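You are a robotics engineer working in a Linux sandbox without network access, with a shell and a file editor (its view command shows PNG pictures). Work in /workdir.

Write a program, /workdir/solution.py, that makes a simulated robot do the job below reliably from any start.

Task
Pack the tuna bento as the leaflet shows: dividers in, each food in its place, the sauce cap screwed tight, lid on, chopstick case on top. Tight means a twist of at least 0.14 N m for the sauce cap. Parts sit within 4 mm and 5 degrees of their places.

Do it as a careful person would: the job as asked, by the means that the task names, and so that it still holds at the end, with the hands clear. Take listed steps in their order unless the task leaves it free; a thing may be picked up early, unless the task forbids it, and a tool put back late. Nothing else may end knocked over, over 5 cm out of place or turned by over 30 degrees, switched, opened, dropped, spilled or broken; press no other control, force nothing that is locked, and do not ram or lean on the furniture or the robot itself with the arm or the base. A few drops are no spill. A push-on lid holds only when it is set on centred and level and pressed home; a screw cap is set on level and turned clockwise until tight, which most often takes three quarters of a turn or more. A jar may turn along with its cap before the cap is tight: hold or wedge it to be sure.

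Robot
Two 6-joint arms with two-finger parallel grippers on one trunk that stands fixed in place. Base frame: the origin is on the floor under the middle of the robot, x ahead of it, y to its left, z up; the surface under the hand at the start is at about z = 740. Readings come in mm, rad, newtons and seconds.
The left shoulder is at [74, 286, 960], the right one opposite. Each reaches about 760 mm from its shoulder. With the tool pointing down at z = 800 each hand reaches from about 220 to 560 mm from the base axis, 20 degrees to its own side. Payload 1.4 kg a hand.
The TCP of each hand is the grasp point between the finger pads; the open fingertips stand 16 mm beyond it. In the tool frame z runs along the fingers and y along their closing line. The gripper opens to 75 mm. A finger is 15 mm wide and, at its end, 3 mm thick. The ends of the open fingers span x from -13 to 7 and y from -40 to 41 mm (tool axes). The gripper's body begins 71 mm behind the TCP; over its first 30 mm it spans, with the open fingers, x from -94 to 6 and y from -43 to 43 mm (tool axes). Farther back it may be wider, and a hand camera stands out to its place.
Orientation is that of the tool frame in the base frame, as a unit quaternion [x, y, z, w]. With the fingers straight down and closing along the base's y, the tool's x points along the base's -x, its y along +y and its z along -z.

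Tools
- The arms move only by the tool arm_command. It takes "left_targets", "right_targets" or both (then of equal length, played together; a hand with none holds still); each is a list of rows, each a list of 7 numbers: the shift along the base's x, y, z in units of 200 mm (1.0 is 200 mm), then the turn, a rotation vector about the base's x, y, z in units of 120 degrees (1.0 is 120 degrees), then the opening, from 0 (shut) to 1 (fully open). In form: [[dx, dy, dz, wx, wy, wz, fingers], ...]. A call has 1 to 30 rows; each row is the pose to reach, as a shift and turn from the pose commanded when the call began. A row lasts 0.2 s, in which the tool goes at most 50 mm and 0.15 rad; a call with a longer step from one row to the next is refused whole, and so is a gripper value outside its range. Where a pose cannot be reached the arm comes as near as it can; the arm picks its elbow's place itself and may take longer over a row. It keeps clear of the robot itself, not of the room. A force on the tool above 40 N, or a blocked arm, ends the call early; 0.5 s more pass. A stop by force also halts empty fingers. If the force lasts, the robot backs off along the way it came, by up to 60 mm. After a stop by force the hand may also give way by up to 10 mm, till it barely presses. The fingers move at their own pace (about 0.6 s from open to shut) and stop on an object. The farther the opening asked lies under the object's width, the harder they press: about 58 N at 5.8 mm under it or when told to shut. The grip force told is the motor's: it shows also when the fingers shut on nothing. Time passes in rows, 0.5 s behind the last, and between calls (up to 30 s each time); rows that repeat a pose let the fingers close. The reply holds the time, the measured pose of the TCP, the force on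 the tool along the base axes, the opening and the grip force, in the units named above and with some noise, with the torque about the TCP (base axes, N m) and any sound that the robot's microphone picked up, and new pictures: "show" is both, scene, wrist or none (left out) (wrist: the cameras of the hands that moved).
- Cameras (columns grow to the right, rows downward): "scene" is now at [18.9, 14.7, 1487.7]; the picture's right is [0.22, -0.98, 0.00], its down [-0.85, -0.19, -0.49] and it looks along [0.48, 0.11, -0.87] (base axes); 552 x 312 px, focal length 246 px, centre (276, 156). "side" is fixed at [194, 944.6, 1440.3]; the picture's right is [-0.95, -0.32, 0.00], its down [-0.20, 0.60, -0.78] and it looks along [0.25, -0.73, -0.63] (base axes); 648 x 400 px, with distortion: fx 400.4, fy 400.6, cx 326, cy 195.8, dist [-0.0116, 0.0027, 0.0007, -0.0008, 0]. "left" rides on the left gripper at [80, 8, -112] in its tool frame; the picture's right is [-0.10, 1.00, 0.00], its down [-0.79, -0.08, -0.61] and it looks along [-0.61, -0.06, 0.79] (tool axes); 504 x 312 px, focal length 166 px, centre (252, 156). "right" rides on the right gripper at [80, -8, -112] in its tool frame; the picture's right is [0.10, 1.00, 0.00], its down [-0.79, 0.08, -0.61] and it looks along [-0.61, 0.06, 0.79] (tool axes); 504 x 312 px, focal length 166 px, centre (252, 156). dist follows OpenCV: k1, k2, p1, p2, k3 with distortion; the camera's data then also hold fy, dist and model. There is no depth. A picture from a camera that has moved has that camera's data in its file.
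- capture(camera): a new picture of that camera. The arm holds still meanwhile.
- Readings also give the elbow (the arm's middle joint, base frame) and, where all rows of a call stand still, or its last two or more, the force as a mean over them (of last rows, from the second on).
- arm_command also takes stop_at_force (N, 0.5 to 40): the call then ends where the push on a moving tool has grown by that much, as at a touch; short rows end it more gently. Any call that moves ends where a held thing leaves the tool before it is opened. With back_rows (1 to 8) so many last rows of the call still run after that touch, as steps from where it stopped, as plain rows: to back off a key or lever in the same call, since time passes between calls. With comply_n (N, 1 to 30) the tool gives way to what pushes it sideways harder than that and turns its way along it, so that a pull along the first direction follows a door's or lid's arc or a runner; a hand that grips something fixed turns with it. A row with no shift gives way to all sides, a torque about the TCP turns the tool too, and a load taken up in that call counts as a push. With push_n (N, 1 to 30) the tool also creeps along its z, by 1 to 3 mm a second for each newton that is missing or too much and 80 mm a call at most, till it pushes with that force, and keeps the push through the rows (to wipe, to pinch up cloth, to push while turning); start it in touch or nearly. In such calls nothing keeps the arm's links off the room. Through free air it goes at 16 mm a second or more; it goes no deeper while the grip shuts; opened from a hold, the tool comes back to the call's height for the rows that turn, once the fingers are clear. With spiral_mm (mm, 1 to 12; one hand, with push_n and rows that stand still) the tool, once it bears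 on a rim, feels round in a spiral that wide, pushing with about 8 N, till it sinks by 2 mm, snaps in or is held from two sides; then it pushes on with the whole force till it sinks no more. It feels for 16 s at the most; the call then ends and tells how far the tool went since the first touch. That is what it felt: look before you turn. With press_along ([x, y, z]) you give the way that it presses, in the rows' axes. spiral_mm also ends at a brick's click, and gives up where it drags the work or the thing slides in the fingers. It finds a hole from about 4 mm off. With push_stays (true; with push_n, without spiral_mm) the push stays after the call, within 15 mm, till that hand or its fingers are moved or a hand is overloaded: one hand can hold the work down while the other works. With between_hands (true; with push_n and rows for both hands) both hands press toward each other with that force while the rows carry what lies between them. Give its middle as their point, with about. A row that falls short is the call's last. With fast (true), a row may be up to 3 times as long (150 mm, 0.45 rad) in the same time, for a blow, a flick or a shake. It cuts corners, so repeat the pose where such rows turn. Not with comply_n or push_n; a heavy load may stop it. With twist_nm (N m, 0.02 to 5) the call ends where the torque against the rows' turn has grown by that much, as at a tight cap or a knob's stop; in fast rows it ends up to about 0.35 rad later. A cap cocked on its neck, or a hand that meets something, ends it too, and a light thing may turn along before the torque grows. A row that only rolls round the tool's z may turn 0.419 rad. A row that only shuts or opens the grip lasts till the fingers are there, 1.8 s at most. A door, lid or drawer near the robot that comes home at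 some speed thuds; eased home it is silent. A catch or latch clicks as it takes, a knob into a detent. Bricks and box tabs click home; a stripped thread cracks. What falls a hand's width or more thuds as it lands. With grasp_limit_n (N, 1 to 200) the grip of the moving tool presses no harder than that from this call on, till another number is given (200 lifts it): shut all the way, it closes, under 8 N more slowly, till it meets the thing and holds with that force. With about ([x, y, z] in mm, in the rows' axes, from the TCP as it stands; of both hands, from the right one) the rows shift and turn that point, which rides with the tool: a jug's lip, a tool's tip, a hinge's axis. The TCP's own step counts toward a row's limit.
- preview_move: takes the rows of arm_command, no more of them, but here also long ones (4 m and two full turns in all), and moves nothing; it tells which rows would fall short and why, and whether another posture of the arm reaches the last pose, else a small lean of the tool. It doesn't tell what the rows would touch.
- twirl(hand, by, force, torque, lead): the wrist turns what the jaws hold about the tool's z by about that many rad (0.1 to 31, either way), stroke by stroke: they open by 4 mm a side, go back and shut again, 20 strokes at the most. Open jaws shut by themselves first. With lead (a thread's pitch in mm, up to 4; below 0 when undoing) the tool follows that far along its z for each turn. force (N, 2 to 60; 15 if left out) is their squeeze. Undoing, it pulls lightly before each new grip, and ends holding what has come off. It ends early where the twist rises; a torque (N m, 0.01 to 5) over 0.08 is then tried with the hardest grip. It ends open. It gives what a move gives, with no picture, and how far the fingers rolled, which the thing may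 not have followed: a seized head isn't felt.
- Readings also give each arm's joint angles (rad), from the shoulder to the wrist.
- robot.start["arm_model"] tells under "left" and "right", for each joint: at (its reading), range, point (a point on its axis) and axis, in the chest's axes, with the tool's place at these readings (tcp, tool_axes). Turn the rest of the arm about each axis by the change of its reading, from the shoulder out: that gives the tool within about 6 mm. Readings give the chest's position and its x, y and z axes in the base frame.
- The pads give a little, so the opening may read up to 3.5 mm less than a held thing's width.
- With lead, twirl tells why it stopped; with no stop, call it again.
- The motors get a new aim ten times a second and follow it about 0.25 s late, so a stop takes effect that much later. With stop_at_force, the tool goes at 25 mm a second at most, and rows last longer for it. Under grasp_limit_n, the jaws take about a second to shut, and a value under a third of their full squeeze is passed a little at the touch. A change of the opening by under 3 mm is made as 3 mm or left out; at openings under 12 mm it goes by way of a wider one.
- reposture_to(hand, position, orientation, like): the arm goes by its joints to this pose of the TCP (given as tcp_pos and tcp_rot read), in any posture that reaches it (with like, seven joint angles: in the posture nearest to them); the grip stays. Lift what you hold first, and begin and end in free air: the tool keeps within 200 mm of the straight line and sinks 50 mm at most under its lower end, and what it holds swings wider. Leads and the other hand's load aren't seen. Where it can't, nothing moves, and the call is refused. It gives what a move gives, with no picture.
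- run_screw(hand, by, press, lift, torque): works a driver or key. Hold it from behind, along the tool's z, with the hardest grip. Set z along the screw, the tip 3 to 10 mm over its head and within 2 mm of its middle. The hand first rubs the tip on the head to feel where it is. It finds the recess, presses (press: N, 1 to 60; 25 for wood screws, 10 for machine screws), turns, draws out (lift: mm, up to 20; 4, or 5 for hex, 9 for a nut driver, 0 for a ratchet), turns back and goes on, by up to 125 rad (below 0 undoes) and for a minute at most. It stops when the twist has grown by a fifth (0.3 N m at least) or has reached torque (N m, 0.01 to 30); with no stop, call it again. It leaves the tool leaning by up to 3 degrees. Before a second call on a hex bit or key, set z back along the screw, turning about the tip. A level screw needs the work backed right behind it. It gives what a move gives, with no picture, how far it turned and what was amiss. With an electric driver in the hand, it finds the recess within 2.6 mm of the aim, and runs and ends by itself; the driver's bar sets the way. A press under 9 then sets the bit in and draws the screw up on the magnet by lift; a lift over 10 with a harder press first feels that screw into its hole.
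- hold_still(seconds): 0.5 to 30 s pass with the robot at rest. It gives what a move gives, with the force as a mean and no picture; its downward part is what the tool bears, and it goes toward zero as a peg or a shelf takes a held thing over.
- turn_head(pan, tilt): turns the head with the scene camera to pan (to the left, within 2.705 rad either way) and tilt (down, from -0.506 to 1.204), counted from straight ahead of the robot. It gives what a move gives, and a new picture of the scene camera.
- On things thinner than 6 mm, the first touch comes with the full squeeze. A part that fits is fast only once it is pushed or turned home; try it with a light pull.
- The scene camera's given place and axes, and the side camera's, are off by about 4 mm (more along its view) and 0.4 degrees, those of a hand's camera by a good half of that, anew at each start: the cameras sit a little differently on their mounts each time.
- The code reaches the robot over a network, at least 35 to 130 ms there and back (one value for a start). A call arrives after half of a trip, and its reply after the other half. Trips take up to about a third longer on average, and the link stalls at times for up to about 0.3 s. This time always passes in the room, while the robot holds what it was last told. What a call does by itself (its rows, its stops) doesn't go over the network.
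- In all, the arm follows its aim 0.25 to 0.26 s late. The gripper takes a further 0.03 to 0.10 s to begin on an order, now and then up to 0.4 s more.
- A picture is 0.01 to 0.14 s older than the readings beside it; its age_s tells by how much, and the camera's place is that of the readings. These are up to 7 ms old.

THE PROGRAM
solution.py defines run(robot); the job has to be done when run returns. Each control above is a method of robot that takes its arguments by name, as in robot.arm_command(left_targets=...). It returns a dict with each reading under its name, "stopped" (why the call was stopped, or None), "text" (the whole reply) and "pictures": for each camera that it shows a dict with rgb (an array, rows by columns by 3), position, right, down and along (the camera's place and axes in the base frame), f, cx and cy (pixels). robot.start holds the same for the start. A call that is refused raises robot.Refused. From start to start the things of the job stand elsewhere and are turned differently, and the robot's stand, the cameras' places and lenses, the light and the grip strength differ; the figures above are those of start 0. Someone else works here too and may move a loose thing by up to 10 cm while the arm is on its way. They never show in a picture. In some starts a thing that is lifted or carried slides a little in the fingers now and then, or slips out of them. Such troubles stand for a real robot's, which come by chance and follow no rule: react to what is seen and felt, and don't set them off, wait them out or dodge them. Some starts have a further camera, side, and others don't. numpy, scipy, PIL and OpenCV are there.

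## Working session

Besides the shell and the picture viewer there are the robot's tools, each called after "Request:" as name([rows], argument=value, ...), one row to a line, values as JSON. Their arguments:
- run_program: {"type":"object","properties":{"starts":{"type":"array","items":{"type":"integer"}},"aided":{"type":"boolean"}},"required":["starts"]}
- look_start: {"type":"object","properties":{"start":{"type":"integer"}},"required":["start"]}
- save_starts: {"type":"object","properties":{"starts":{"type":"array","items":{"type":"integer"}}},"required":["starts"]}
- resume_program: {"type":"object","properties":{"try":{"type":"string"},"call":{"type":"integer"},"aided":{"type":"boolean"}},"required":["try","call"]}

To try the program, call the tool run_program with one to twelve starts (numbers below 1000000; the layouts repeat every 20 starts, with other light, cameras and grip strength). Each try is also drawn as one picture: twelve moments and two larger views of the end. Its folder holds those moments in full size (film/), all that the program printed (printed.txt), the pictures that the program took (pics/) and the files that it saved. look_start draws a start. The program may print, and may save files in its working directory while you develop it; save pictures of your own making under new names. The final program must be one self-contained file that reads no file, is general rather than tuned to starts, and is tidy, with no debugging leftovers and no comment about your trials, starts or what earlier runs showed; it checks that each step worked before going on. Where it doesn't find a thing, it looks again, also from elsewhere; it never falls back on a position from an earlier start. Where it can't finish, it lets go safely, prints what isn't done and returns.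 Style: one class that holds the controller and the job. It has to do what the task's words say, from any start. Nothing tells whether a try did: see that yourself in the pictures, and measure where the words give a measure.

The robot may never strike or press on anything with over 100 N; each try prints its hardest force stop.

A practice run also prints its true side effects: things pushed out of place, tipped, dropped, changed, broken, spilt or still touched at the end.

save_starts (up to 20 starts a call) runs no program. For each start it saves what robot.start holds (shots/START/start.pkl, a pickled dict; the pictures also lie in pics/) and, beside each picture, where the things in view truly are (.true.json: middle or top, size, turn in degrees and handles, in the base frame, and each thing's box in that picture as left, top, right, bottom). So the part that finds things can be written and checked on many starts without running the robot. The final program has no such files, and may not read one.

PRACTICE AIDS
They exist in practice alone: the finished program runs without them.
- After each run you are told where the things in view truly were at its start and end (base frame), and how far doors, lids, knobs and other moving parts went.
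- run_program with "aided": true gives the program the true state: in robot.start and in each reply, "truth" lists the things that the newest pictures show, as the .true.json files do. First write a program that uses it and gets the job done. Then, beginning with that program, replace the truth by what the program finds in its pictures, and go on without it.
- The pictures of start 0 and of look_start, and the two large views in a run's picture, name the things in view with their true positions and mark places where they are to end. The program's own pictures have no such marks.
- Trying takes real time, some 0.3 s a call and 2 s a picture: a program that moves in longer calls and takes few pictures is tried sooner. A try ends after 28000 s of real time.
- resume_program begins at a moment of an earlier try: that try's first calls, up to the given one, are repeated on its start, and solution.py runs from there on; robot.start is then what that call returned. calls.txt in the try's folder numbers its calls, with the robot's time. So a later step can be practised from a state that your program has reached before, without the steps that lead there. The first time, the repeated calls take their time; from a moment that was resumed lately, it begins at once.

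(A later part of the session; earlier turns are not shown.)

```bash
cd /workdir; ls; wc src/*; cat build.sh; cat src/00_head.py src/05_arm.py src/10_shapes.py
```

```text
__pycache__
build.sh
ctl.py
dev.py
exp
geo.py
harness.py
kin.py
lib.py
mock.py
mont.py
pics
runs
shots
solution.py
src
src_ctx4
start0
summ.py
tmp
up.py
   73   326  2298 src/00_head.py
   99   731  4818 src/05_arm.py
  145  1238  8498 src/10_shapes.py
  213  1507 11360 src/15_vision.py
   42   270  2191 src/16_room.py
   67   450  3507 src/17_match.py
  147   900  8039 src/20_class.py
  118   748  6658 src/25_track.py
  201  1322 11876 src/27_find.py
  127   766  6784 src/30_plan.py
   53   336  2805 src/35_hands.py
 1285  8594 68834 total
#!/bin/bash
# ./build.sh            -> final solution.py ; ./build.sh exp/NAME.py -> solution.py with dev harness
cd /workdir; cat src/[0-8]*.py > lib.py
if [ -z "$1" ]; then cat lib.py src/90_run.py > solution.py
elif [ "$1" != lib ]; then (echo "import os; os.environ['OMP_NUM_THREADS']=os.environ['OPENBLAS_NUM_THREADS']='1'"; cat lib.py harness.py "$1") > solution.py; fi
"""Packs the tuna bento as its leaflet shows.

The left arm assembles; the right arm hands it the things that lie beyond its reach.  The arms' readings
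are a few degrees off, so one Kalman filter estimates their errors together with the places of all things,
from the edges of known shapes in the hand cameras' pictures.  Lengths are in mm, angles in rad.
"""
from types import SimpleNamespace

import cv2
import numpy as np
from numpy.linalg import inv, norm
from scipy.spatial.transform import Rotation

DEG = np.pi / 180
TABLE_Z, BOARD_Z = 740.0, 750.0
BOARD_HALF = np.array([162.0, 435.5, 5])


# ---------------------------------------------------------------- rigid poses (4 x 4, any leading axes)

def shift(x=0.0, y=0.0, z=0.0):
    out = np.zeros(np.broadcast(x, y, z).shape + (4, 4)) + np.eye(4)
    out[..., 0, 3], out[..., 1, 3], out[..., 2, 3] = x, y, z
    return out


def turn(axis, angle):
    a, b = (axis + 1) % 3, (axis + 2) % 3
    out = np.zeros(np.shape(angle) + (4, 4)) + np.eye(4)
    out[..., a, a] = out[..., b, b] = np.cos(angle)
    out[..., b, a], out[..., a, b] = np.sin(angle), -np.sin(angle)
    return out


def twist(step):
    """The pose for a shift and a rotation vector."""
    step = np.array(step, float)
    out = shift(step[..., 0], step[..., 1], step[..., 2])
    spin = Rotation.from_rotvec(step[..., 3:].reshape(-1, 3))
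    out[..., :3, :3] = spin.as_matrix().reshape(step.shape[:-1] + (3, 3))
    return out


def untwist(pose):
    spin = Rotation.from_matrix(pose[..., :3, :3].reshape(-1, 3, 3)).as_rotvec()
    return np.concatenate([pose[..., :3, 3], spin.reshape(pose.shape[:-2] + (3,))], -1)


def carry(pose, points):
    return points @ np.swapaxes(pose[..., :3, :3], -1, -2) + pose[..., None, :3, 3]


def unit(vectors):
    return vectors / (norm(vectors, axis=-1, keepdims=True) + 1e-9)


def yaw_of(pose):
    return np.arctan2(pose[..., 1, 0] - pose[..., 0, 1], pose[..., 0, 0] + pose[..., 1, 1])


def tilt_of(pose):
    return np.arccos(np.clip(pose[..., 2, 2], -1, 1))


def wrap(angle, period=2 * np.pi):
    return (angle + period / 2) % period - period / 2


def grid(*axes):
    """All combinations of the axes' values, one flat array for each axis."""
    return [values.ravel() for values in np.meshgrid(*axes, indexing='ij')]


# ---------------------------------------------------------------- the arm

SIDE = {'left': 1, 'right': -1}
JOINT_LOW = np.array([-2.0, -1.3, 0.45, -1.47, -1.4, -1.99])
JOINT_HIGH = np.array([2.0, 1.9, 2.9, 1.49, 1.4, 1.99])
FLIP = np.diag([-1.0, 1, -1, 1])
CAMERA_MOUNT = {'left': twist([79.5, 8.0, -111.5, -0.4964, -0.5476, 1.6019]),
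                'right': twist([79.5, -7.7, -112.0, -0.5334, -0.4840, 1.4158])}


def links(hand, q):
    """Poses of shoulder, elbow, pitch joint, wrist and tool."""
    q = np.moveaxis(np.asarray(q), -1, 0)
    shoulder = shift(60, 300 * SIDE[hand], 960) @ turn(2, q[0]) @ shift(20)
    elbow = shoulder @ turn(1, q[1]) @ shift(z=264)
    pitch = elbow @ turn(1, q[2] - np.pi / 2) @ shift(245, 0, 60)
    wrist = pitch @ turn(1, q[3] - np.pi / 2) @ shift(z=-74)
    tool = wrist @ turn(0, q[4]) @ turn(2, q[5]) @ FLIP @ shift(44, 0, 166.3)
    return shoulder, elbow, pitch, wrist, tool


def forward(hand, q):
    return links(hand, q)[-1]


def inverse(hand, tool):
    """Joint angles for a tool pose; one that is too far gives an elbow angle below its range."""
    wrist = shift(-60, -300 * SIDE[hand], -960) @ tool @ shift(-44, 0, -166.3) @ FLIP
    pan = np.arctan2(wrist[..., 1, 3], wrist[..., 0, 3])
    m = turn(2, -pan) @ wrist
    pitch = np.arctan2(m[..., 0, 2], m[..., 2, 2])
    out, up = m[..., 0, 3] - 20 + 74 * np.sin(pitch), m[..., 2, 3] + 74 * np.cos(pitch)
    span, upper, fore = np.hypot(out, up), 264.0, np.hypot(245, 60)
    lift = np.arctan2(out, up) - np.arccos(np.clip((upper**2 + span**2 - fore**2) / (2 * upper * span), -1, 1))
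    bend = np.arccos(np.clip((span**2 - upper**2 - fore**2) / (2 * upper * fore), -1, 1)) + np.arctan2(60, 245)
    return np.stack([pan, lift, bend, pitch + np.pi - lift - bend, -np.arcsin(np.clip(m[..., 1, 2], -1, 1)),
                     np.arctan2(m[..., 1, 0], m[..., 1, 1])], -1)


def joint_margin(q):
    return np.minimum(q - JOINT_LOW, JOINT_HIGH - q).min(-1)


def gravity_load(hand, q):
    """Torque of the arm's own weight on each joint, N m."""
    shoulder, elbow, pitch, _, tool = links(hand, q)
    base = inv(shoulder)
    elbow, pitch, gripper = base @ elbow, base @ pitch, base @ tool @ shift(-34, 0, -116)
    at_pitch = 0.0108 * (gripper - pitch)[..., 0, 3]
    at_elbow = at_pitch + 0.02 * (pitch - elbow)[..., 0, 3]
    none = 0 * at_pitch
    return np.stack([none, at_elbow + 0.032 * elbow[..., 0, 3], at_elbow, at_pitch,
                     -0.0108 * gripper[..., 1, 3], none], -1)


def friction_lag(hand, q):
    """How far each joint comes to rest behind its command."""
    return (np.array([5.5, 6, 6, 10, 14.5, 13]) + np.array([0, 2, 1.3, 0, 0, 0]) * abs(gravity_load(hand, q))) / 1e3


# An arm's errors, six numbers each: joint offset, sag per N m, play, wander, camera mount, arm base.
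ERROR_MEAN = DEG * np.array([[0] * 6, [0, 0.03, 0, 0.4, 0.05, 0], [0.16, 0.07, 0.04, 0.04, 0.09, 0.08],
                             [0] * 6, [0] * 6, [0] * 6]).ravel()
ERROR_SPREAD = np.r_[DEG * np.array([1.2, 1.8, 1.8, 2.8, 2.2, 2.5, 0, 0.08, 0.15, 0.3, 0.4, 0]),
                     DEG * np.array([0.05] * 6 + [0.1, 0.12, 0.14, 0.2, 0.2, 0.2]),
                     [1.6, 1.3, 2.0], [0.25 * DEG] * 3, [2.5, 2.5, 2.0], [0.35 * DEG] * 3]
WANDER = slice(18, 24)


def true_tool(hand, q, slack, errors):
    """The tool's pose at these readings; slack tells at which end of its play each joint stands."""
    offset, sag, play, wander, _, base = np.moveaxis(errors.reshape(errors.shape[:-1] + (6, 6)), -2, 0)
    load = gravity_load(hand, q)
    droop = sag * load + np.array([0, 0, 0, 0.08, 0.08, 0]) * DEG * np.tanh(load / 0.08)
    foot = shift(60, 300 * SIDE[hand], 900)
    return foot @ twist(base) @ inv(foot) @ forward(hand, q + offset + droop - play * slack + wander)


def true_mount(hand, errors):
    return CAMERA_MOUNT[hand] @ twist(errors[..., 24:30])


def finger_points(opening, step):
    """Points on the edges of both fingers, in the tool's frame."""
    height = np.r_[np.arange(0, 48, step), 48, 60, 73, 87]
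    front = np.interp(height, [0, 8, 16, 29, 43, 87], [-8, -11, -14, -22, -35, -78])
    rear = np.interp(height, [0, 8, 16], [4, 6, 7])
    thick = np.interp(height, [0, 12, 43, 87], [3, 3.7, 10, 21])
    half = opening / 2 + 0 * height
    lines = [(front, half), (front, half + 3), ((front + rear) / 2, half + thick), (rear, half + thick), (rear, half)]
    one = np.vstack([np.c_[x, y, 16 - height] for x, y in lines])
    return np.stack([one, one * [1, -1, 1]])


BODY_POINTS = np.vstack([np.c_[tuple(grid(np.linspace(-94, 6, 6), np.linspace(-46, 46, 5), [-71, -101]))],
                         np.c_[tuple(grid([-84, -44, -4], [-40, 0, 40], [-140, -180, -220]))],
                         np.c_[tuple(grid([35, 65, 90, 112], [-30, 0, 30], [-96, -150]))]])


# ---------------------------------------------------------------- shapes

# Colour of each material as brightness, red over green and green over blue (see colour_features, times 100):
# means, spreads and the three correlations.
COLOURS = {
    'board': (0, 3.4, 7.6, 16, 0.7, 0.9, -0.4, -0.3, 0.6),
    'table': (-24, 8.3, 10.1, 18, 1.3, 1.2, -0.6, -0.35, 0.7),
    'floor': (-115, 17, 9, 25, 4, 2, -0.3, -0.2, 0.8),
    'grey': (-45, 0, 0.5, 35, 1.3, 2, -0.2, -0.2, 0.6),
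    'red': (-77, 52, 4, 28, 7, 1.2, -0.65, 0, 0.26),
    'black': (-130, 1.5, 6, 40, 2, 4, 0, -0.5, 0.4),
    'brown': (-115, 10, 6, 30, 4.5, 3, -0.7, -0.4, 0.3),
    'flesh': (-45, 28, -0.7, 22, 7, 1.3, -0.85, 0.4, -0.5),
    'fat': (15, 6, 3.3, 20, 1.8, 1.3, -0.5, -0.3, 0),
    'crust': (-75, 10, 11, 30, 2.8, 2.8, -0.7, -0.8, 0.7),
    'yellow': (-3, 5.5, 21, 26, 2.4, 3.5, -0.78, -0.2, 0.5),
    'white': (15, 0, 2, 22, 0.9, 1.5, -0.37, -0.59, -0.1),
    'green': (-41, -9.7, 19, 30, 4.6, 7, 0.3, -0.41, -0.9),
    'pink': (-10, 11, 0.7, 28, 2.1, 1.5, -0.57, -0.31, -0.16),
}
# Glossy materials mirror what is around them, and so may look like any of several others.
GLOSSY = {'lacquer': ('red', 'flesh', 'pink'), 'lacquer side': ('red', 'flesh', 'brown', 'floor', 'crust'),
          'black lacquer': ('black', 'grey'), 'rice': ('white', 'grey'),
          'dark gloss': ('brown', 'floor'), 'glare': ('black', 'grey', 'white')}
MATERIALS = list(COLOURS) + list(GLOSSY) + ['sauce', 'mirror']


def solid(rings, place=np.eye(4), traced=None, posts=True):
    """Faces and edges of a stack of rounded rectangles.

    A ring is (half x, half y, corner radius, z, material up to the next ring).  traced names the rings
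    whose edges are to be looked for (all, if left out), and posts says whether those between the rings are.
    """
    angle = (np.arange(4)[:, None] + np.linspace(0, 1, 7)).ravel() * np.pi / 2
    corner = np.repeat([[1, 1], [-1, 1], [-1, -1], [1, -1]], 7, 0)
    rim = np.c_[np.cos(angle), np.sin(angle)]
    nodes = np.array([carry(place, np.c_[corner * [x - r, y - r] + r * rim, np.full(28, z)])
                      for x, y, r, z, _ in rings])
    after = np.roll(nodes, -1, 1)
    faces = np.stack([nodes[:-1], after[:-1], after[1:], nodes[1:]], 2).reshape(-1, 4, 3)
    index = np.arange(len(faces)).reshape(-1, 28)
    area = norm(np.cross(faces[:, 2] - faces[:, 0], faces[:, 3] - faces[:, 1]), axis=1) / 2
    pairs = [(nodes[k, j], after[k, j], index[k - 1, j], index[k, j])
             for k in traced or range(1, len(rings) - 1) for j in range(28)]
    for k, band in enumerate(index if posts else []):
        wide = [j for j in range(28) if area[band[j]] > 1e-6]
        pairs += [(nodes[k, j], nodes[k + 1, j], band[before], band[j]) for before, j in zip(np.roll(wide, 1), wide)]
    pairs = [pair for pair in pairs if area[list(pair[2:])].min() > 1e-6]
    return SimpleNamespace(faces=faces, area=area, ends=np.array([pair[:2] for pair in pairs]).reshape(-1, 2, 3),
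                           sides=np.array([pair[2:] for pair in pairs], int).reshape(-1, 2),
                           material=np.repeat([MATERIALS.index(ring[4]) for ring in rings[:-1]], 28))


def block(x, y, r, z, material, place=np.eye(4), bevel=0.0):
    """A block of one material about its middle, by its half sizes."""
    wall = [(x, y, r, -z, material), (x, y, r, z - bevel, material)]
    top = [(x - bevel, y - bevel, max(r - bevel, 0), z, material)] if bevel else []
    return solid([(0, 0, 0, -z, material)] + wall + top + [(0, 0, 0, z, material)], place)


def disc(*profile):
    return solid([(r, r, r, z, material) for r, z, material in profile])


def shape(solids, half, period, boxes=None, count=360, lined=False, panes=()):
    """A thing's looks and bulk.  period is the turn about z after which it looks the same (0: any turn);
    boxes, as (middle, half sizes), stand for it where it hides or blocks something; panes block but don't hide.
    Behind the edges of a lined shape lies its own lining."""
    start = np.cumsum([0] + [len(part.faces) for part in solids])
    faces, area, material = (np.concatenate([getattr(part, key) for part in solids])
                             for key in ('faces', 'area', 'material'))
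    normal = unit(np.cross(faces[:, 2] - faces[:, 0], faces[:, 3] - faces[:, 1]))
    pick = np.searchsorted(np.cumsum(area), (np.arange(count) + 0.5) / count * area.sum())
    u, v = (np.arange(count) * np.array([[0.7549], [0.5698]]) % 1)[..., None]
    a, b, c, d = np.moveaxis(faces[pick], 1, 0)
    near, far = norm(b - a, axis=1, keepdims=True), norm(c - d, axis=1, keepdims=True)
    v = v * (near + far) / (near + np.sqrt(near**2 + v * (far**2 - near**2)) + 1e-9)
    return SimpleNamespace(
        half=np.array(half, float), period=period, lined=lined, small=max(half) < 50,
        boxes=np.array(boxes or [((0, 0, 0), half)], float), panes=np.array(panes, float),
        normal=normal, middle=faces.mean(1), material=material, ends=np.concatenate([part.ends for part in solids]),
        sides=np.concatenate([part.sides + first for part, first in zip(solids, start)]),
        points=(1 - v) * (a + u * (b - a)) + v * (d + u * (c - d)), face=pick, patch=area.sum() / count)


def frame_boxes(x, y, wall, low, high):
    z, half = (low + high) / 2, (high - low) / 2
    return ([((0, side * (y - wall / 2), z), (x, wall / 2, half)) for side in (-1, 1)]
            + [((side * (x - wall / 2), 0, z), (wall / 2, y, half)) for side in (-1, 1)])


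def cup(material):
    return shape([disc((0, -13, material), (16.3, -13, material), (17.5, 13, material), (0, 13, material))],
                 (17.5, 17.5, 13), 0)


def divider(x, y=0, top='lacquer'):
    return solid([(0, 0, 0, -17, top), (x, 2.5, 0, -17, 'lacquer side'), (x, 2.5, 0, 17, top), (0, 0, 0, 17, top)],
                 shift(y=y), traced=[2])


def lid():
    rings = [(118.6, 83.1, 0, -11), (118.6, 83.1, 0, -5), (123.5, 88, 0, -5), (123.5, 88, 0, -1), (113.7, 78.2, 0, -1)]
    frame = solid([ring + ('black lacquer',) for ring in rings], traced=[2, 3], posts=False)
    rails = [((0, y, 5), (44.5, 1.8, 6)) for y in (-14.7, 14.7)]
    return shape([frame] + [block(x, y, 0, z, 'black lacquer', shift(*middle)) for middle, (x, y, z) in rails],
                 (123.5, 88, 11), np.pi, frame_boxes(123.5, 88, 10, -8, -1) + rails, 900,
                 panes=[((0, 0, -6), (118, 83, 5))])


def rice_ball():
    end = [(0, 0, 0, 24), (7, 6, 5, 24), (12, 11, 8, 22), (14.7, 13.7, 9.5, 18), (15.5, 14.5, 10, 12),
           (14.8, 13.8, 10, 5)]
    rings = [(x, y, r, -z) for x, y, r, z in end] + end[::-1]
    return shape([solid([ring + ('black' if k == 5 else 'rice',) for k, ring in enumerate(rings)],
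                        turn(0, np.pi / 2))], (15.5, 24, 14.5), np.pi)


FLOOR_Z = -17.5
SHAPES = {
    'box': shape([solid([(123.5, 88, 3, -27.5, 'black'), (123.5, 88, 3, 27.5, 'black'), (119.4, 83.6, 0, 27.5, 'red'),
                         (119.4, 83.6, 0, -17.5, 'red'), (0, 0, 0, -17.5, 'red')], traced=[2], posts=False)],
                 (123.5, 88, 27.5), np.pi,
                 frame_boxes(123.5, 88, 4, -27.5, 27.5) + [((0, 0, -22.5), (123.5, 88, 5))], 900, True),
    'lid': lid(),
    'long divider': shape([divider(117.5)], (117.5, 2.5, 17), np.pi),
    'short divider': shape([divider(82)], (82, 2.5, 17), np.pi),
    'rack': shape([divider(x, y, 'lacquer side') for x, y in ((117.5, 38), (82, 0), (82, -38))], (117.5, 40, 17),
                  2 * np.pi, count=900),
    'tuna': shape([solid([(0, 0, 0, -8, 'crust'), (11, 22, 2, -8, 'crust'), (11, 22, 2, 8, 'fat'),
                          (7.5, 18.5, 0.5, 8, 'flesh'), (0, 0, 0, 8, 'flesh')])], (11, 22, 8), np.pi),
    'omelette': shape([block(13, 21, 5, 11, 'yellow', bevel=1.5)], (13, 21, 11), np.pi),
    'rice ball': rice_ball(),
    'roll': shape([disc((0, -12, 'green'), (5.5, -12, 'white'), (16, -12, 'black'), (16, 12, 'white'),
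                        (5.5, 12, 'green'), (0, 12, 'green'))], (16, 16, 12), 0),
    'bean cup': cup('green'),
    'ginger cup': cup('pink'),
    'pot': shape([solid([(r, r, r, z, material) for r, z, material in (
        (0, -14.5, 'sauce'), (17.8, -14.5, 'mirror'), (17.8, 5, 'sauce'), (15.8, 5.5, 'sauce'), (15.8, 14.5, 'sauce'),
        (0, 14.5, 'sauce'))], traced=[2, 4])], (18, 18, 14.5), 0),
    'cap': shape([block(19.4, 19.4, 19.4, 4.8, 'yellow')], (19.4, 19.4, 4.8), 0),
    'case': shape([block(100, 11, 2, 9, 'lacquer', bevel=1.5)], (100, 11, 9), np.pi),
}
```

```bash
cd /workdir; cat src/15_vision.py src/16_room.py src/17_match.py
```

```text
# ---------------------------------------------------------------- pictures

LEVELS = 44
CELL = 3.0
OPPONENT = np.array([[0.7, -0.7, 0], [0.4, 0.4, -0.8], [0.23, 0.23, 0.23]], np.float32)


def colour_features(rgb):
    total = rgb.sum(-1) + 30
    return 100 * np.stack([np.log(total / 480), (rgb[..., 0] - rgb[..., 1]) / total,
                           (rgb[..., 1] - rgb[..., 2]) / total], -1)


def colour_table():
    """For each material and colour bin: from 1 (looks like it) to -1 (looks like something else)."""
    level = (np.arange(LEVELS) + 0.5)**2 * 400 / LEVELS**2
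    features = colour_features(np.c_[tuple(grid(level, level, level))])
    fits = []
    for values in COLOURS.values():
        mean, spread, (ya, yb, ab) = np.reshape(values, (3, 3))
        cov = np.outer(spread, spread) * [[1, ya, yb], [ya, 1, ab], [yb, ab, 1]] + np.diag([0, 0.4, 0.4])
        away = features - mean
        fits.append(-4 * np.log1p((away @ inv(cov) * away).sum(1) / 5) - np.log(np.linalg.det(cov)) / 2)
    fits = np.array(fits)
    rivals = [np.delete(fits, k, 0).max(0).clip(-13) for k in range(len(fits))]
    table = np.clip((fits - rivals + 1.2) / 2.5, -1, 1).astype(np.float32)
    glossy = [table[[MATERIALS.index(name) for name in names]].max(0) for names in GLOSSY.values()]
    dark, glare = glossy[-2:]
    return np.r_[table, glossy, [np.maximum(dark, np.minimum(glare, 0.1)), 0.3 * dark.clip(0)]]


LIKENESS = colour_table()


def board_balance(pixels):
    """Gains that give the board its usual hue, from pixels most of which show it; None if they are too few."""
    pixels = pixels[(pixels[:, 1] > 50) & (pixels[:, 0] < 252)] + 1.0
    hue = pixels / pixels[:, 1:2] / [1.105, 1, 0.765]
    hue = hue[(abs(hue[:, 0] - 1) < 0.2) & (abs(hue[:, 2] - 1) < 0.25)]
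    if len(hue) < 150:
        return None
    return 1 / np.median(hue[hue[:, 0] < np.quantile(hue[:, 0], 0.25) + 0.04], 0)


def make_view(picture):
    pose = shift(*picture['position'])
    pose[:3, :3] = Rotation.from_matrix(np.c_[picture['right'], picture['down'], picture['along']]).as_matrix()
    return SimpleNamespace(pose=pose, hand=None, f=picture['f'], centre=np.array([picture['cx'], picture['cy']]) - 0.5,
                           bins=picture['rgb'].reshape(-1, 3), free=np.ones(picture['rgb'].shape[:2], np.uint8))


def develop(view, rgb, gains):
    """Evens out light and colour cast, and sorts the pixels into colour bins."""
    rgb = rgb.astype(np.float32) * (gains * 105 / rgb.mean()).astype(np.float32)
    level = np.minimum(np.sqrt(cv2.GaussianBlur(rgb, (0, 0), 0.5) / 400) * LEVELS, LEVELS - 1).astype(np.int32)
    view.bins = level.reshape(-1, 3) @ np.array([LEVELS**2, LEVELS, 1], np.int32)
    view.colour = cv2.GaussianBlur(rgb @ OPPONENT.T, (0, 0), 0.6)


def project(view, points):
    """Pixels of points given in the camera's frame."""
    return points[..., :2] / np.maximum(points[..., 2:], 1) * view.f + view.centre


def look_up(view, pixels):
    """Colour bins at these pixels, and whether the pixels show the room rather than the hand."""
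    rows, columns = view.free.shape
    u, v = np.moveaxis((pixels + 0.5).astype(np.int32), -1, 0)
    inside = (u > 0) & (u < columns - 1) & (v > 0) & (v < rows - 1)
    index = np.where(inside, v * columns + u, 0)
    return view.bins[index], inside & (view.free.ravel()[index] > 0)


def mask_hand(view, opening):
    """Marks the pixels that the view's own fingers and gripper cover."""
    to_camera = inv(CAMERA_MOUNT[view.hand])
    parts = [finger[(finger[:, 2] <= top) & (finger[:, 2] >= top - 30)]
             for finger in finger_points(opening, 6) for top in (16, -2, -26, -44)]
    for part in parts + [np.c_[tuple(grid([-94, 8], [-48, 48], [-69, -101]))]]:
        hull = cv2.convexHull(project(view, carry(to_camera, part)).round().astype(np.int32))
        cv2.fillConvexPoly(view.free, hull, 0)
        cv2.polylines(view.free, [hull], True, 0, 7)


def hidden(eye, points, blocks):
    """Which points lie behind one of the blocks, which are (inverse poses, half sizes)."""
    into, half = blocks
    if not len(half):
        return np.zeros(len(points), bool)
    start = carry(into, eye[None])
    ray = carry(into, points) - start + 1e-9
    enter, leave = (-np.sign(ray) * half[:, None] - start) / ray, (np.sign(ray) * half[:, None] - start) / ray
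    enter, leave = enter.max(-1), leave.min(-1)
    return ((enter < leave) & (enter > 0) & (enter < 1 - 2.5 / norm(ray, axis=-1))).any(0)


def agreement(view, shape, poses, blocks):
    """How many pixels speak for each pose less those against it, and how many pixels the shape covers in view.

    poses and blocks are in the camera's frame; what is hidden is judged at the first pose.
    """
    points = carry(poses[0], shape.points)
    keep = (shape.normal[shape.face] @ poses[0, :3, :3].T * unit(points)).sum(1) < 0.45
    keep[keep] = ~hidden(np.zeros(3), points[keep], blocks)
    if shape.lined:
        keep &= ~hidden(inv(poses[0])[:3, 3], shape.points, (shift(*-shape.boxes[:, 0].T), shape.boxes[:, 1] - 1))
    poses, face = poses.astype(np.float32), shape.face[keep]
    points = carry(poses, shape.points[keep].astype(np.float32))
    normals = shape.normal[face].astype(np.float32) @ np.swapaxes(poses[:, :3, :3], 1, 2)
    bins, seen = look_up(view, project(view, points))
    cover = np.maximum(-np.einsum('pnk,pnk->pn', normals, points), 0) / np.maximum(points[..., 2], 30)**3
    cover = cover * (seen & (points[..., 2] > 30)) * shape.patch * view.f**2
    return (cover * LIKENESS[shape.material[face], bins]).sum(1), cover.sum(1)


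def search(view, shape, pose, cov, blocks, rng, rounds=5, count=160):
    """The pose near this one (camera frame; cov in the shape's own) that the colours speak for most.

    Returns the pose, the agreeing area in square mm and the share of the visible area that agrees.
    """
    def rate(steps):
        return np.array(agreement(view, shape, pose @ twist(steps), blocks)) * (max(pose[2, 3], 30) / view.f)**2

    size = 4 * np.prod(np.sort(shape.half)[1:])
    root = np.linalg.cholesky(cov + 1e-10 * np.eye(6))
    mean, spread = np.zeros(6), 1.3 * np.eye(6)
    for _ in range(rounds):
        draws = np.vstack([mean, mean + rng.standard_normal((count, 6)) @ spread.T])
        merit = 40 * rate(draws @ root.T)[0] / size - (draws**2).sum(1) / 2
        best = draws[np.argsort(-merit)[:count // 10]]
        mean = np.average(best, 0, np.linspace(1, 0.1, len(best)))
        spread = np.linalg.cholesky(np.cov(best.T) + 0.1 * spread @ spread.T)
    area, cover = rate((root @ mean)[None])[:, 0]
    return pose @ twist(root @ mean), area, area / max(cover, 0.15 * size)


def edge_points(view, shape, pose, blocks):
    """Points along the edges that show at this pose, their normals in the picture, and the faces on either side."""
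    facing = ((inv(pose)[:3, 3] - shape.middle) * shape.normal).sum(1) > 0
    sides = np.where(facing[shape.sides[:, :1]], shape.sides, shape.sides[:, ::-1])
    crease = facing[sides[:, 1]] | shape.lined
    shows = facing[sides[:, 0]] & (~crease | (np.diff(shape.material[sides])[:, 0] != 0))
    length = np.cumsum(norm(shape.ends[:, 1] - shape.ends[:, 0], axis=1) * shows)
    count = int(np.clip(length[-1] / 2, 2, 240))
    along = (np.arange(count) + 0.5) / count * length[-1]
    edge = np.searchsorted(length, along)
    tangent = unit(shape.ends[edge, 1] - shape.ends[edge, 0])
    points = shape.ends[edge, 1] - tangent * (length[edge] - along)[:, None]
    seen = carry(pose, points)
    pixels = project(view, seen)
    normal = unit(project(view, carry(pose, points + tangent)) - pixels)[:, ::-1] * [1, -1]
    inward = project(view, carry(pose, points + unit(shape.middle[sides[edge, 0]] - points))) - pixels
    normal *= -np.sign((inward * normal).sum(1, keepdims=True))
    keep = look_up(view, pixels)[1] & (seen[:, 2] > 30) & ~hidden(np.zeros(3), seen, blocks)
    return points[keep], pixels[keep], normal[keep], shape.material[sides[edge[keep]]], crease[edge[keep]]


def find_edges(view, shape, pixels, normal, materials, crease, reach):
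    """Offset of the picture's edge along each normal, and its weight.

    The materials' likeness tells roughly where the edge is; the steepest change of colour tells exactly.
    """
    steps = np.arange(-reach - 3, reach + 3.01, 0.5)
    line = (pixels[:, None] + normal[:, None] * steps[:, None]).astype(np.float32)
    bins, seen = look_up(view, line)
    belongs = np.where(crease[:, None], (LIKENESS[materials[:, :1], bins] - LIKENESS[materials[:, 1:], bins]) / 2,
                       LIKENESS[np.unique(shape.material)[:, None, None], bins].max(0))
    drop = sum(belongs[:, 6 - k:len(steps) - 6 - k] - belongs[:, 6 + k:len(steps) - 6 + k] for k in (1, 2, 3, 4)) / 8
    rows = np.arange(len(pixels))[:, None]
    rough = (drop * (1 - 0.3 * (steps[6:-6] / reach)**2)).argmax(1)[:, None] + 6
    colour = cv2.remap(view.colour, line[..., 0], line[..., 1], cv2.INTER_CUBIC, borderMode=cv2.BORDER_REPLICATE)
    near = colour[rows, rough + np.arange(-6, 7)]
    profile = (near * unit(near[:, 2:5].sum(1) - near[:, 8:11].sum(1))[:, None]).sum(-1)
    slope = profile[:, :-4] - profile[:, 4:]
    peak = slope[:, 1:-1].argmax(1)[:, None] + 1
    before, top, after = slope[rows, peak + [-1, 0, 1]].T
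    offset = steps[rough + peak - 4][:, 0] + (before - after) / 4 / np.minimum(before - 2 * top + after, -1e-3)
    good = (top > 4) & (top >= np.maximum(before, after)) & seen[rows, rough + [-3, 3]].all(1)
    good &= drop[rows, rough - 6][:, 0] > 0.25
    return np.where(good, offset, 0), good / (0.3 + 5 / np.maximum(top, 1))**2


def fit_edges(view, shape, pose, cov, blocks, reaches=(4, 3, 2, 2)):
    """Fits the shape's edges, starting from a pose (camera frame) that is known within cov.

    Returns the pose that the edges alone ask for, its information matrix and the share of edge points found.
    A seventh unknown takes up how much blur widens the outline.
    """
    prior = np.zeros((7, 7))
    prior[:6, :6], prior[6, 6] = inv(cov + 1e-8 * np.eye(6)), 1 / 0.45**2
    state = np.zeros(7)
    for reach in reaches:
        now = pose @ twist(state[:6])
        points, pixels, normal, materials, crease = edge_points(view, shape, now, blocks)
        if len(points) < 12:
            return pose, np.zeros((6, 6)), 0.0
        offset, weight = find_edges(view, shape, pixels, normal, materials, crease, reach)
        seen = carry(now, points)
        pull = np.c_[normal, -(normal * seen[:, :2]).sum(1) / seen[:, 2]] * view.f / seen[:, 2:] @ now[:3, :3]
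        slopes = np.c_[pull, np.cross(points, pull), ~crease | shape.lined]
        wanted = offset + slopes[:, :6] @ state[:6]
        for _ in range(4):
            miss = wanted - slopes @ state
            weighted = slopes.T * weight * min(1, 60 / len(points)) / (1 + (miss / (0.25 * reach))**2)
            info, force = weighted @ slopes, weighted @ wanted
            state = np.linalg.solve(info + prior, force)
    share = np.mean((weight > 0) & (abs(wanted - slopes @ state) < 0.9))
    blur = info[:6, 6] / (info[6, 6] + prior[6, 6])
    info, force = info[:6, :6] - np.outer(blur, info[6, :6]), force[:6] - blur * force[6]
    return pose @ twist(np.linalg.solve(info + 1e-3 * prior[:6, :6], force + 1e-3 * prior[:6, :6] @ state[:6])), \
        info, share


# ---------------------------------------------------------------- distances

def distances(points, solids):
    """Distance of each point from the nearest solid (pose, half sizes, corner radius), up to 60 mm."""
    flat = points.reshape(-1, 3).astype(np.float32)
    least, low, high = np.full(len(flat), 60.0), flat.min(0, initial=1e4), flat.max(0, initial=-1e4)
    for pose, half, corner in solids:
        middle, extent = pose[:3, 3], abs(pose[:3, :3]) @ half + 60
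        if (middle - extent < high).all() and (middle + extent > low).all():
            near = np.flatnonzero(abs(flat[:, 2] - middle[2]) < extent[2])
            near = near[(abs(flat[near, :2] - middle[:2]) < extent[:2]).all(1)]
            x, y, z = (abs((flat[near] - middle) @ pose[:3, :3]) - half + [corner, corner, 0]).T
            side = np.hypot(x.clip(0), y.clip(0)) + np.minimum(np.maximum(x, y), 0) - corner
            gap = np.hypot(side.clip(0), z.clip(0)) + np.minimum(np.maximum(side, z), 0)
            least[near] = np.minimum(least[near], gap)
    return least.reshape(points.shape[:-1])


def hand_points(opening, step=5):
    """Balls (x, y, z, radius) that stand for the hand, in the tool's frame."""
    fingers = finger_points(opening, step).reshape(-1, 3)
    return np.r_[np.c_[fingers, np.zeros(len(fingers))], np.c_[BODY_POINTS, np.full(len(BODY_POINTS), 8)]]


def corner_points(shape, step=12):
    """Points along the edges of the shape's bulk."""
    x, y, z = shape.half
    if not shape.period:
        angle, height = grid(np.arange(16) * np.pi / 8, [-z, z])
        return np.c_[x * np.cos(angle), x * np.sin(angle), height]
    points = np.c_[tuple(grid(*(np.linspace(-1, 1, int(2 * half / step) + 2) for half in shape.half)))]
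    return points[(abs(points) == 1).sum(1) >= 2] * shape.half


def straight(start, goal, step, slow=True):
    """Poses along a straight way, at most step mm apart, closer together towards the end."""
    way = untwist(inv(start) @ goal)
    count = max(norm(way[:3]) / step, norm(way[3:]) * 250 / step, 1)
    share = np.linspace(0, 1, int(count) + 2)[1:]
    return start @ twist((share * (1.6 - 0.6 * share) if slow else share)[:, None] * way)


def covered(view, blocks):
    """A copy of the view in which these blocks (camera frame) count as not seen."""
    rows, columns = view.free.shape
    v, u = grid(np.arange(2, rows, 4), np.arange(2, columns, 4))
    behind = hidden(np.zeros(3), 2e3 * np.c_[(np.c_[u, v] - view.centre) / view.f, np.ones(len(u))], blocks)
    behind = cv2.resize(behind.reshape(rows // 4, -1).astype(np.uint8), (columns, rows))
    return SimpleNamespace(**{**vars(view), 'free': view.free * (1 - behind)})


def resting_turns(kind, tumbled):
    """The ways in which a thing may lie, upright first, each with the height of its middle.

    Things that look alike from above and below, or from all sides, have fewer ways that can be told apart.
    """
    shape = SHAPES[kind]
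    x, y, z = shape.half
    ways = [(np.eye(4), z)]
    if shape.small and kind not in ('rice ball', 'cap'):
        ways += [(turn(1, np.pi / 2), x)] + [(turn(1, np.pi), z)] * (tumbled and kind not in ('roll', 'omelette'))
    if kind.endswith('divider') and tumbled:
        ways += [(turn(0, np.pi / 2), y)]
    return ways


def outline_share(view, shape, pose, blocks):
    """The share of the shape's edges that the picture shows at this pose (camera frame)."""
    _, pixels, normal, materials, crease = edge_points(view, shape, pose, blocks)
    if len(pixels) < 8:
        return 0.0
    return np.mean(find_edges(view, shape, pixels, normal, materials, crease, 2)[1] > 0)


def matches(sights, shape, rest, ground, count):
    """Places and yaws at which the shape's top, turned by `rest`, matches the pictures best.

    ground is a grid of points, CELL apart, at the height of that top.
    """
    cells, points = ground.shape[:2], ground.reshape(-1, 3).astype(np.float32)
    upward = (shape.normal[shape.face] @ rest[2, :3]).clip(0)
    materials = np.unique(shape.material[shape.face[upward > 0.3]])
    maps, weights = np.zeros((len(materials), len(points)), np.float32), 1e-4
    for view, to_camera, _ in sights:
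        seen = carry(to_camera.astype(np.float32), points)
        bins, free = look_up(view, project(view, seen))
        weight = free * (seen[:, 2] > 30) * (view.f / norm(seen, axis=1))**2 * (unit(seen) @ to_camera[:3, 2])**4
        maps, weights = maps + LIKENESS[materials[:, None], bins] * weight, weights + weight
    maps = ((maps - 1e-4) / weights).astype(np.float32).reshape(-1, *cells)
    maps -= np.array([cv2.GaussianBlur(each, (0, 0), 30 / CELL) for each in maps])
    reach = int(norm(shape.half) / CELL) + 1
    span = shape.period if rest[2, 2]**2 > 0.5 else 2 * np.pi
    best, best_yaw = np.full(cells, -np.inf), np.zeros(cells)
    for yaw in np.arange(0, span + 1e-3, min(0.5, 6 / shape.half.max())):
        spots = (carry(turn(2, yaw) @ rest, shape.points)[:, :2] / CELL).round().astype(int) + reach
        score = 0
        for material, likeness in zip(materials, maps):
            kernel = np.zeros((2 * reach + 1,) * 2, np.float32)
            np.add.at(kernel, tuple(spots.T), upward * (shape.material[shape.face] == material) * shape.patch)
            score = score + cv2.filter2D(likeness, -1, kernel, borderType=cv2.BORDER_CONSTANT)
        best_yaw[score > best], best = yaw, np.maximum(best, score)
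    found = []
    while len(found) < count and best.max() > 0:
        cell = np.unravel_index(best.argmax(), cells)
        found.append(shift(*ground[cell][:2]) @ turn(2, best_yaw[cell]) @ rest)
        best[norm(ground - ground[cell], axis=2) < 24] = 0
    return found
```

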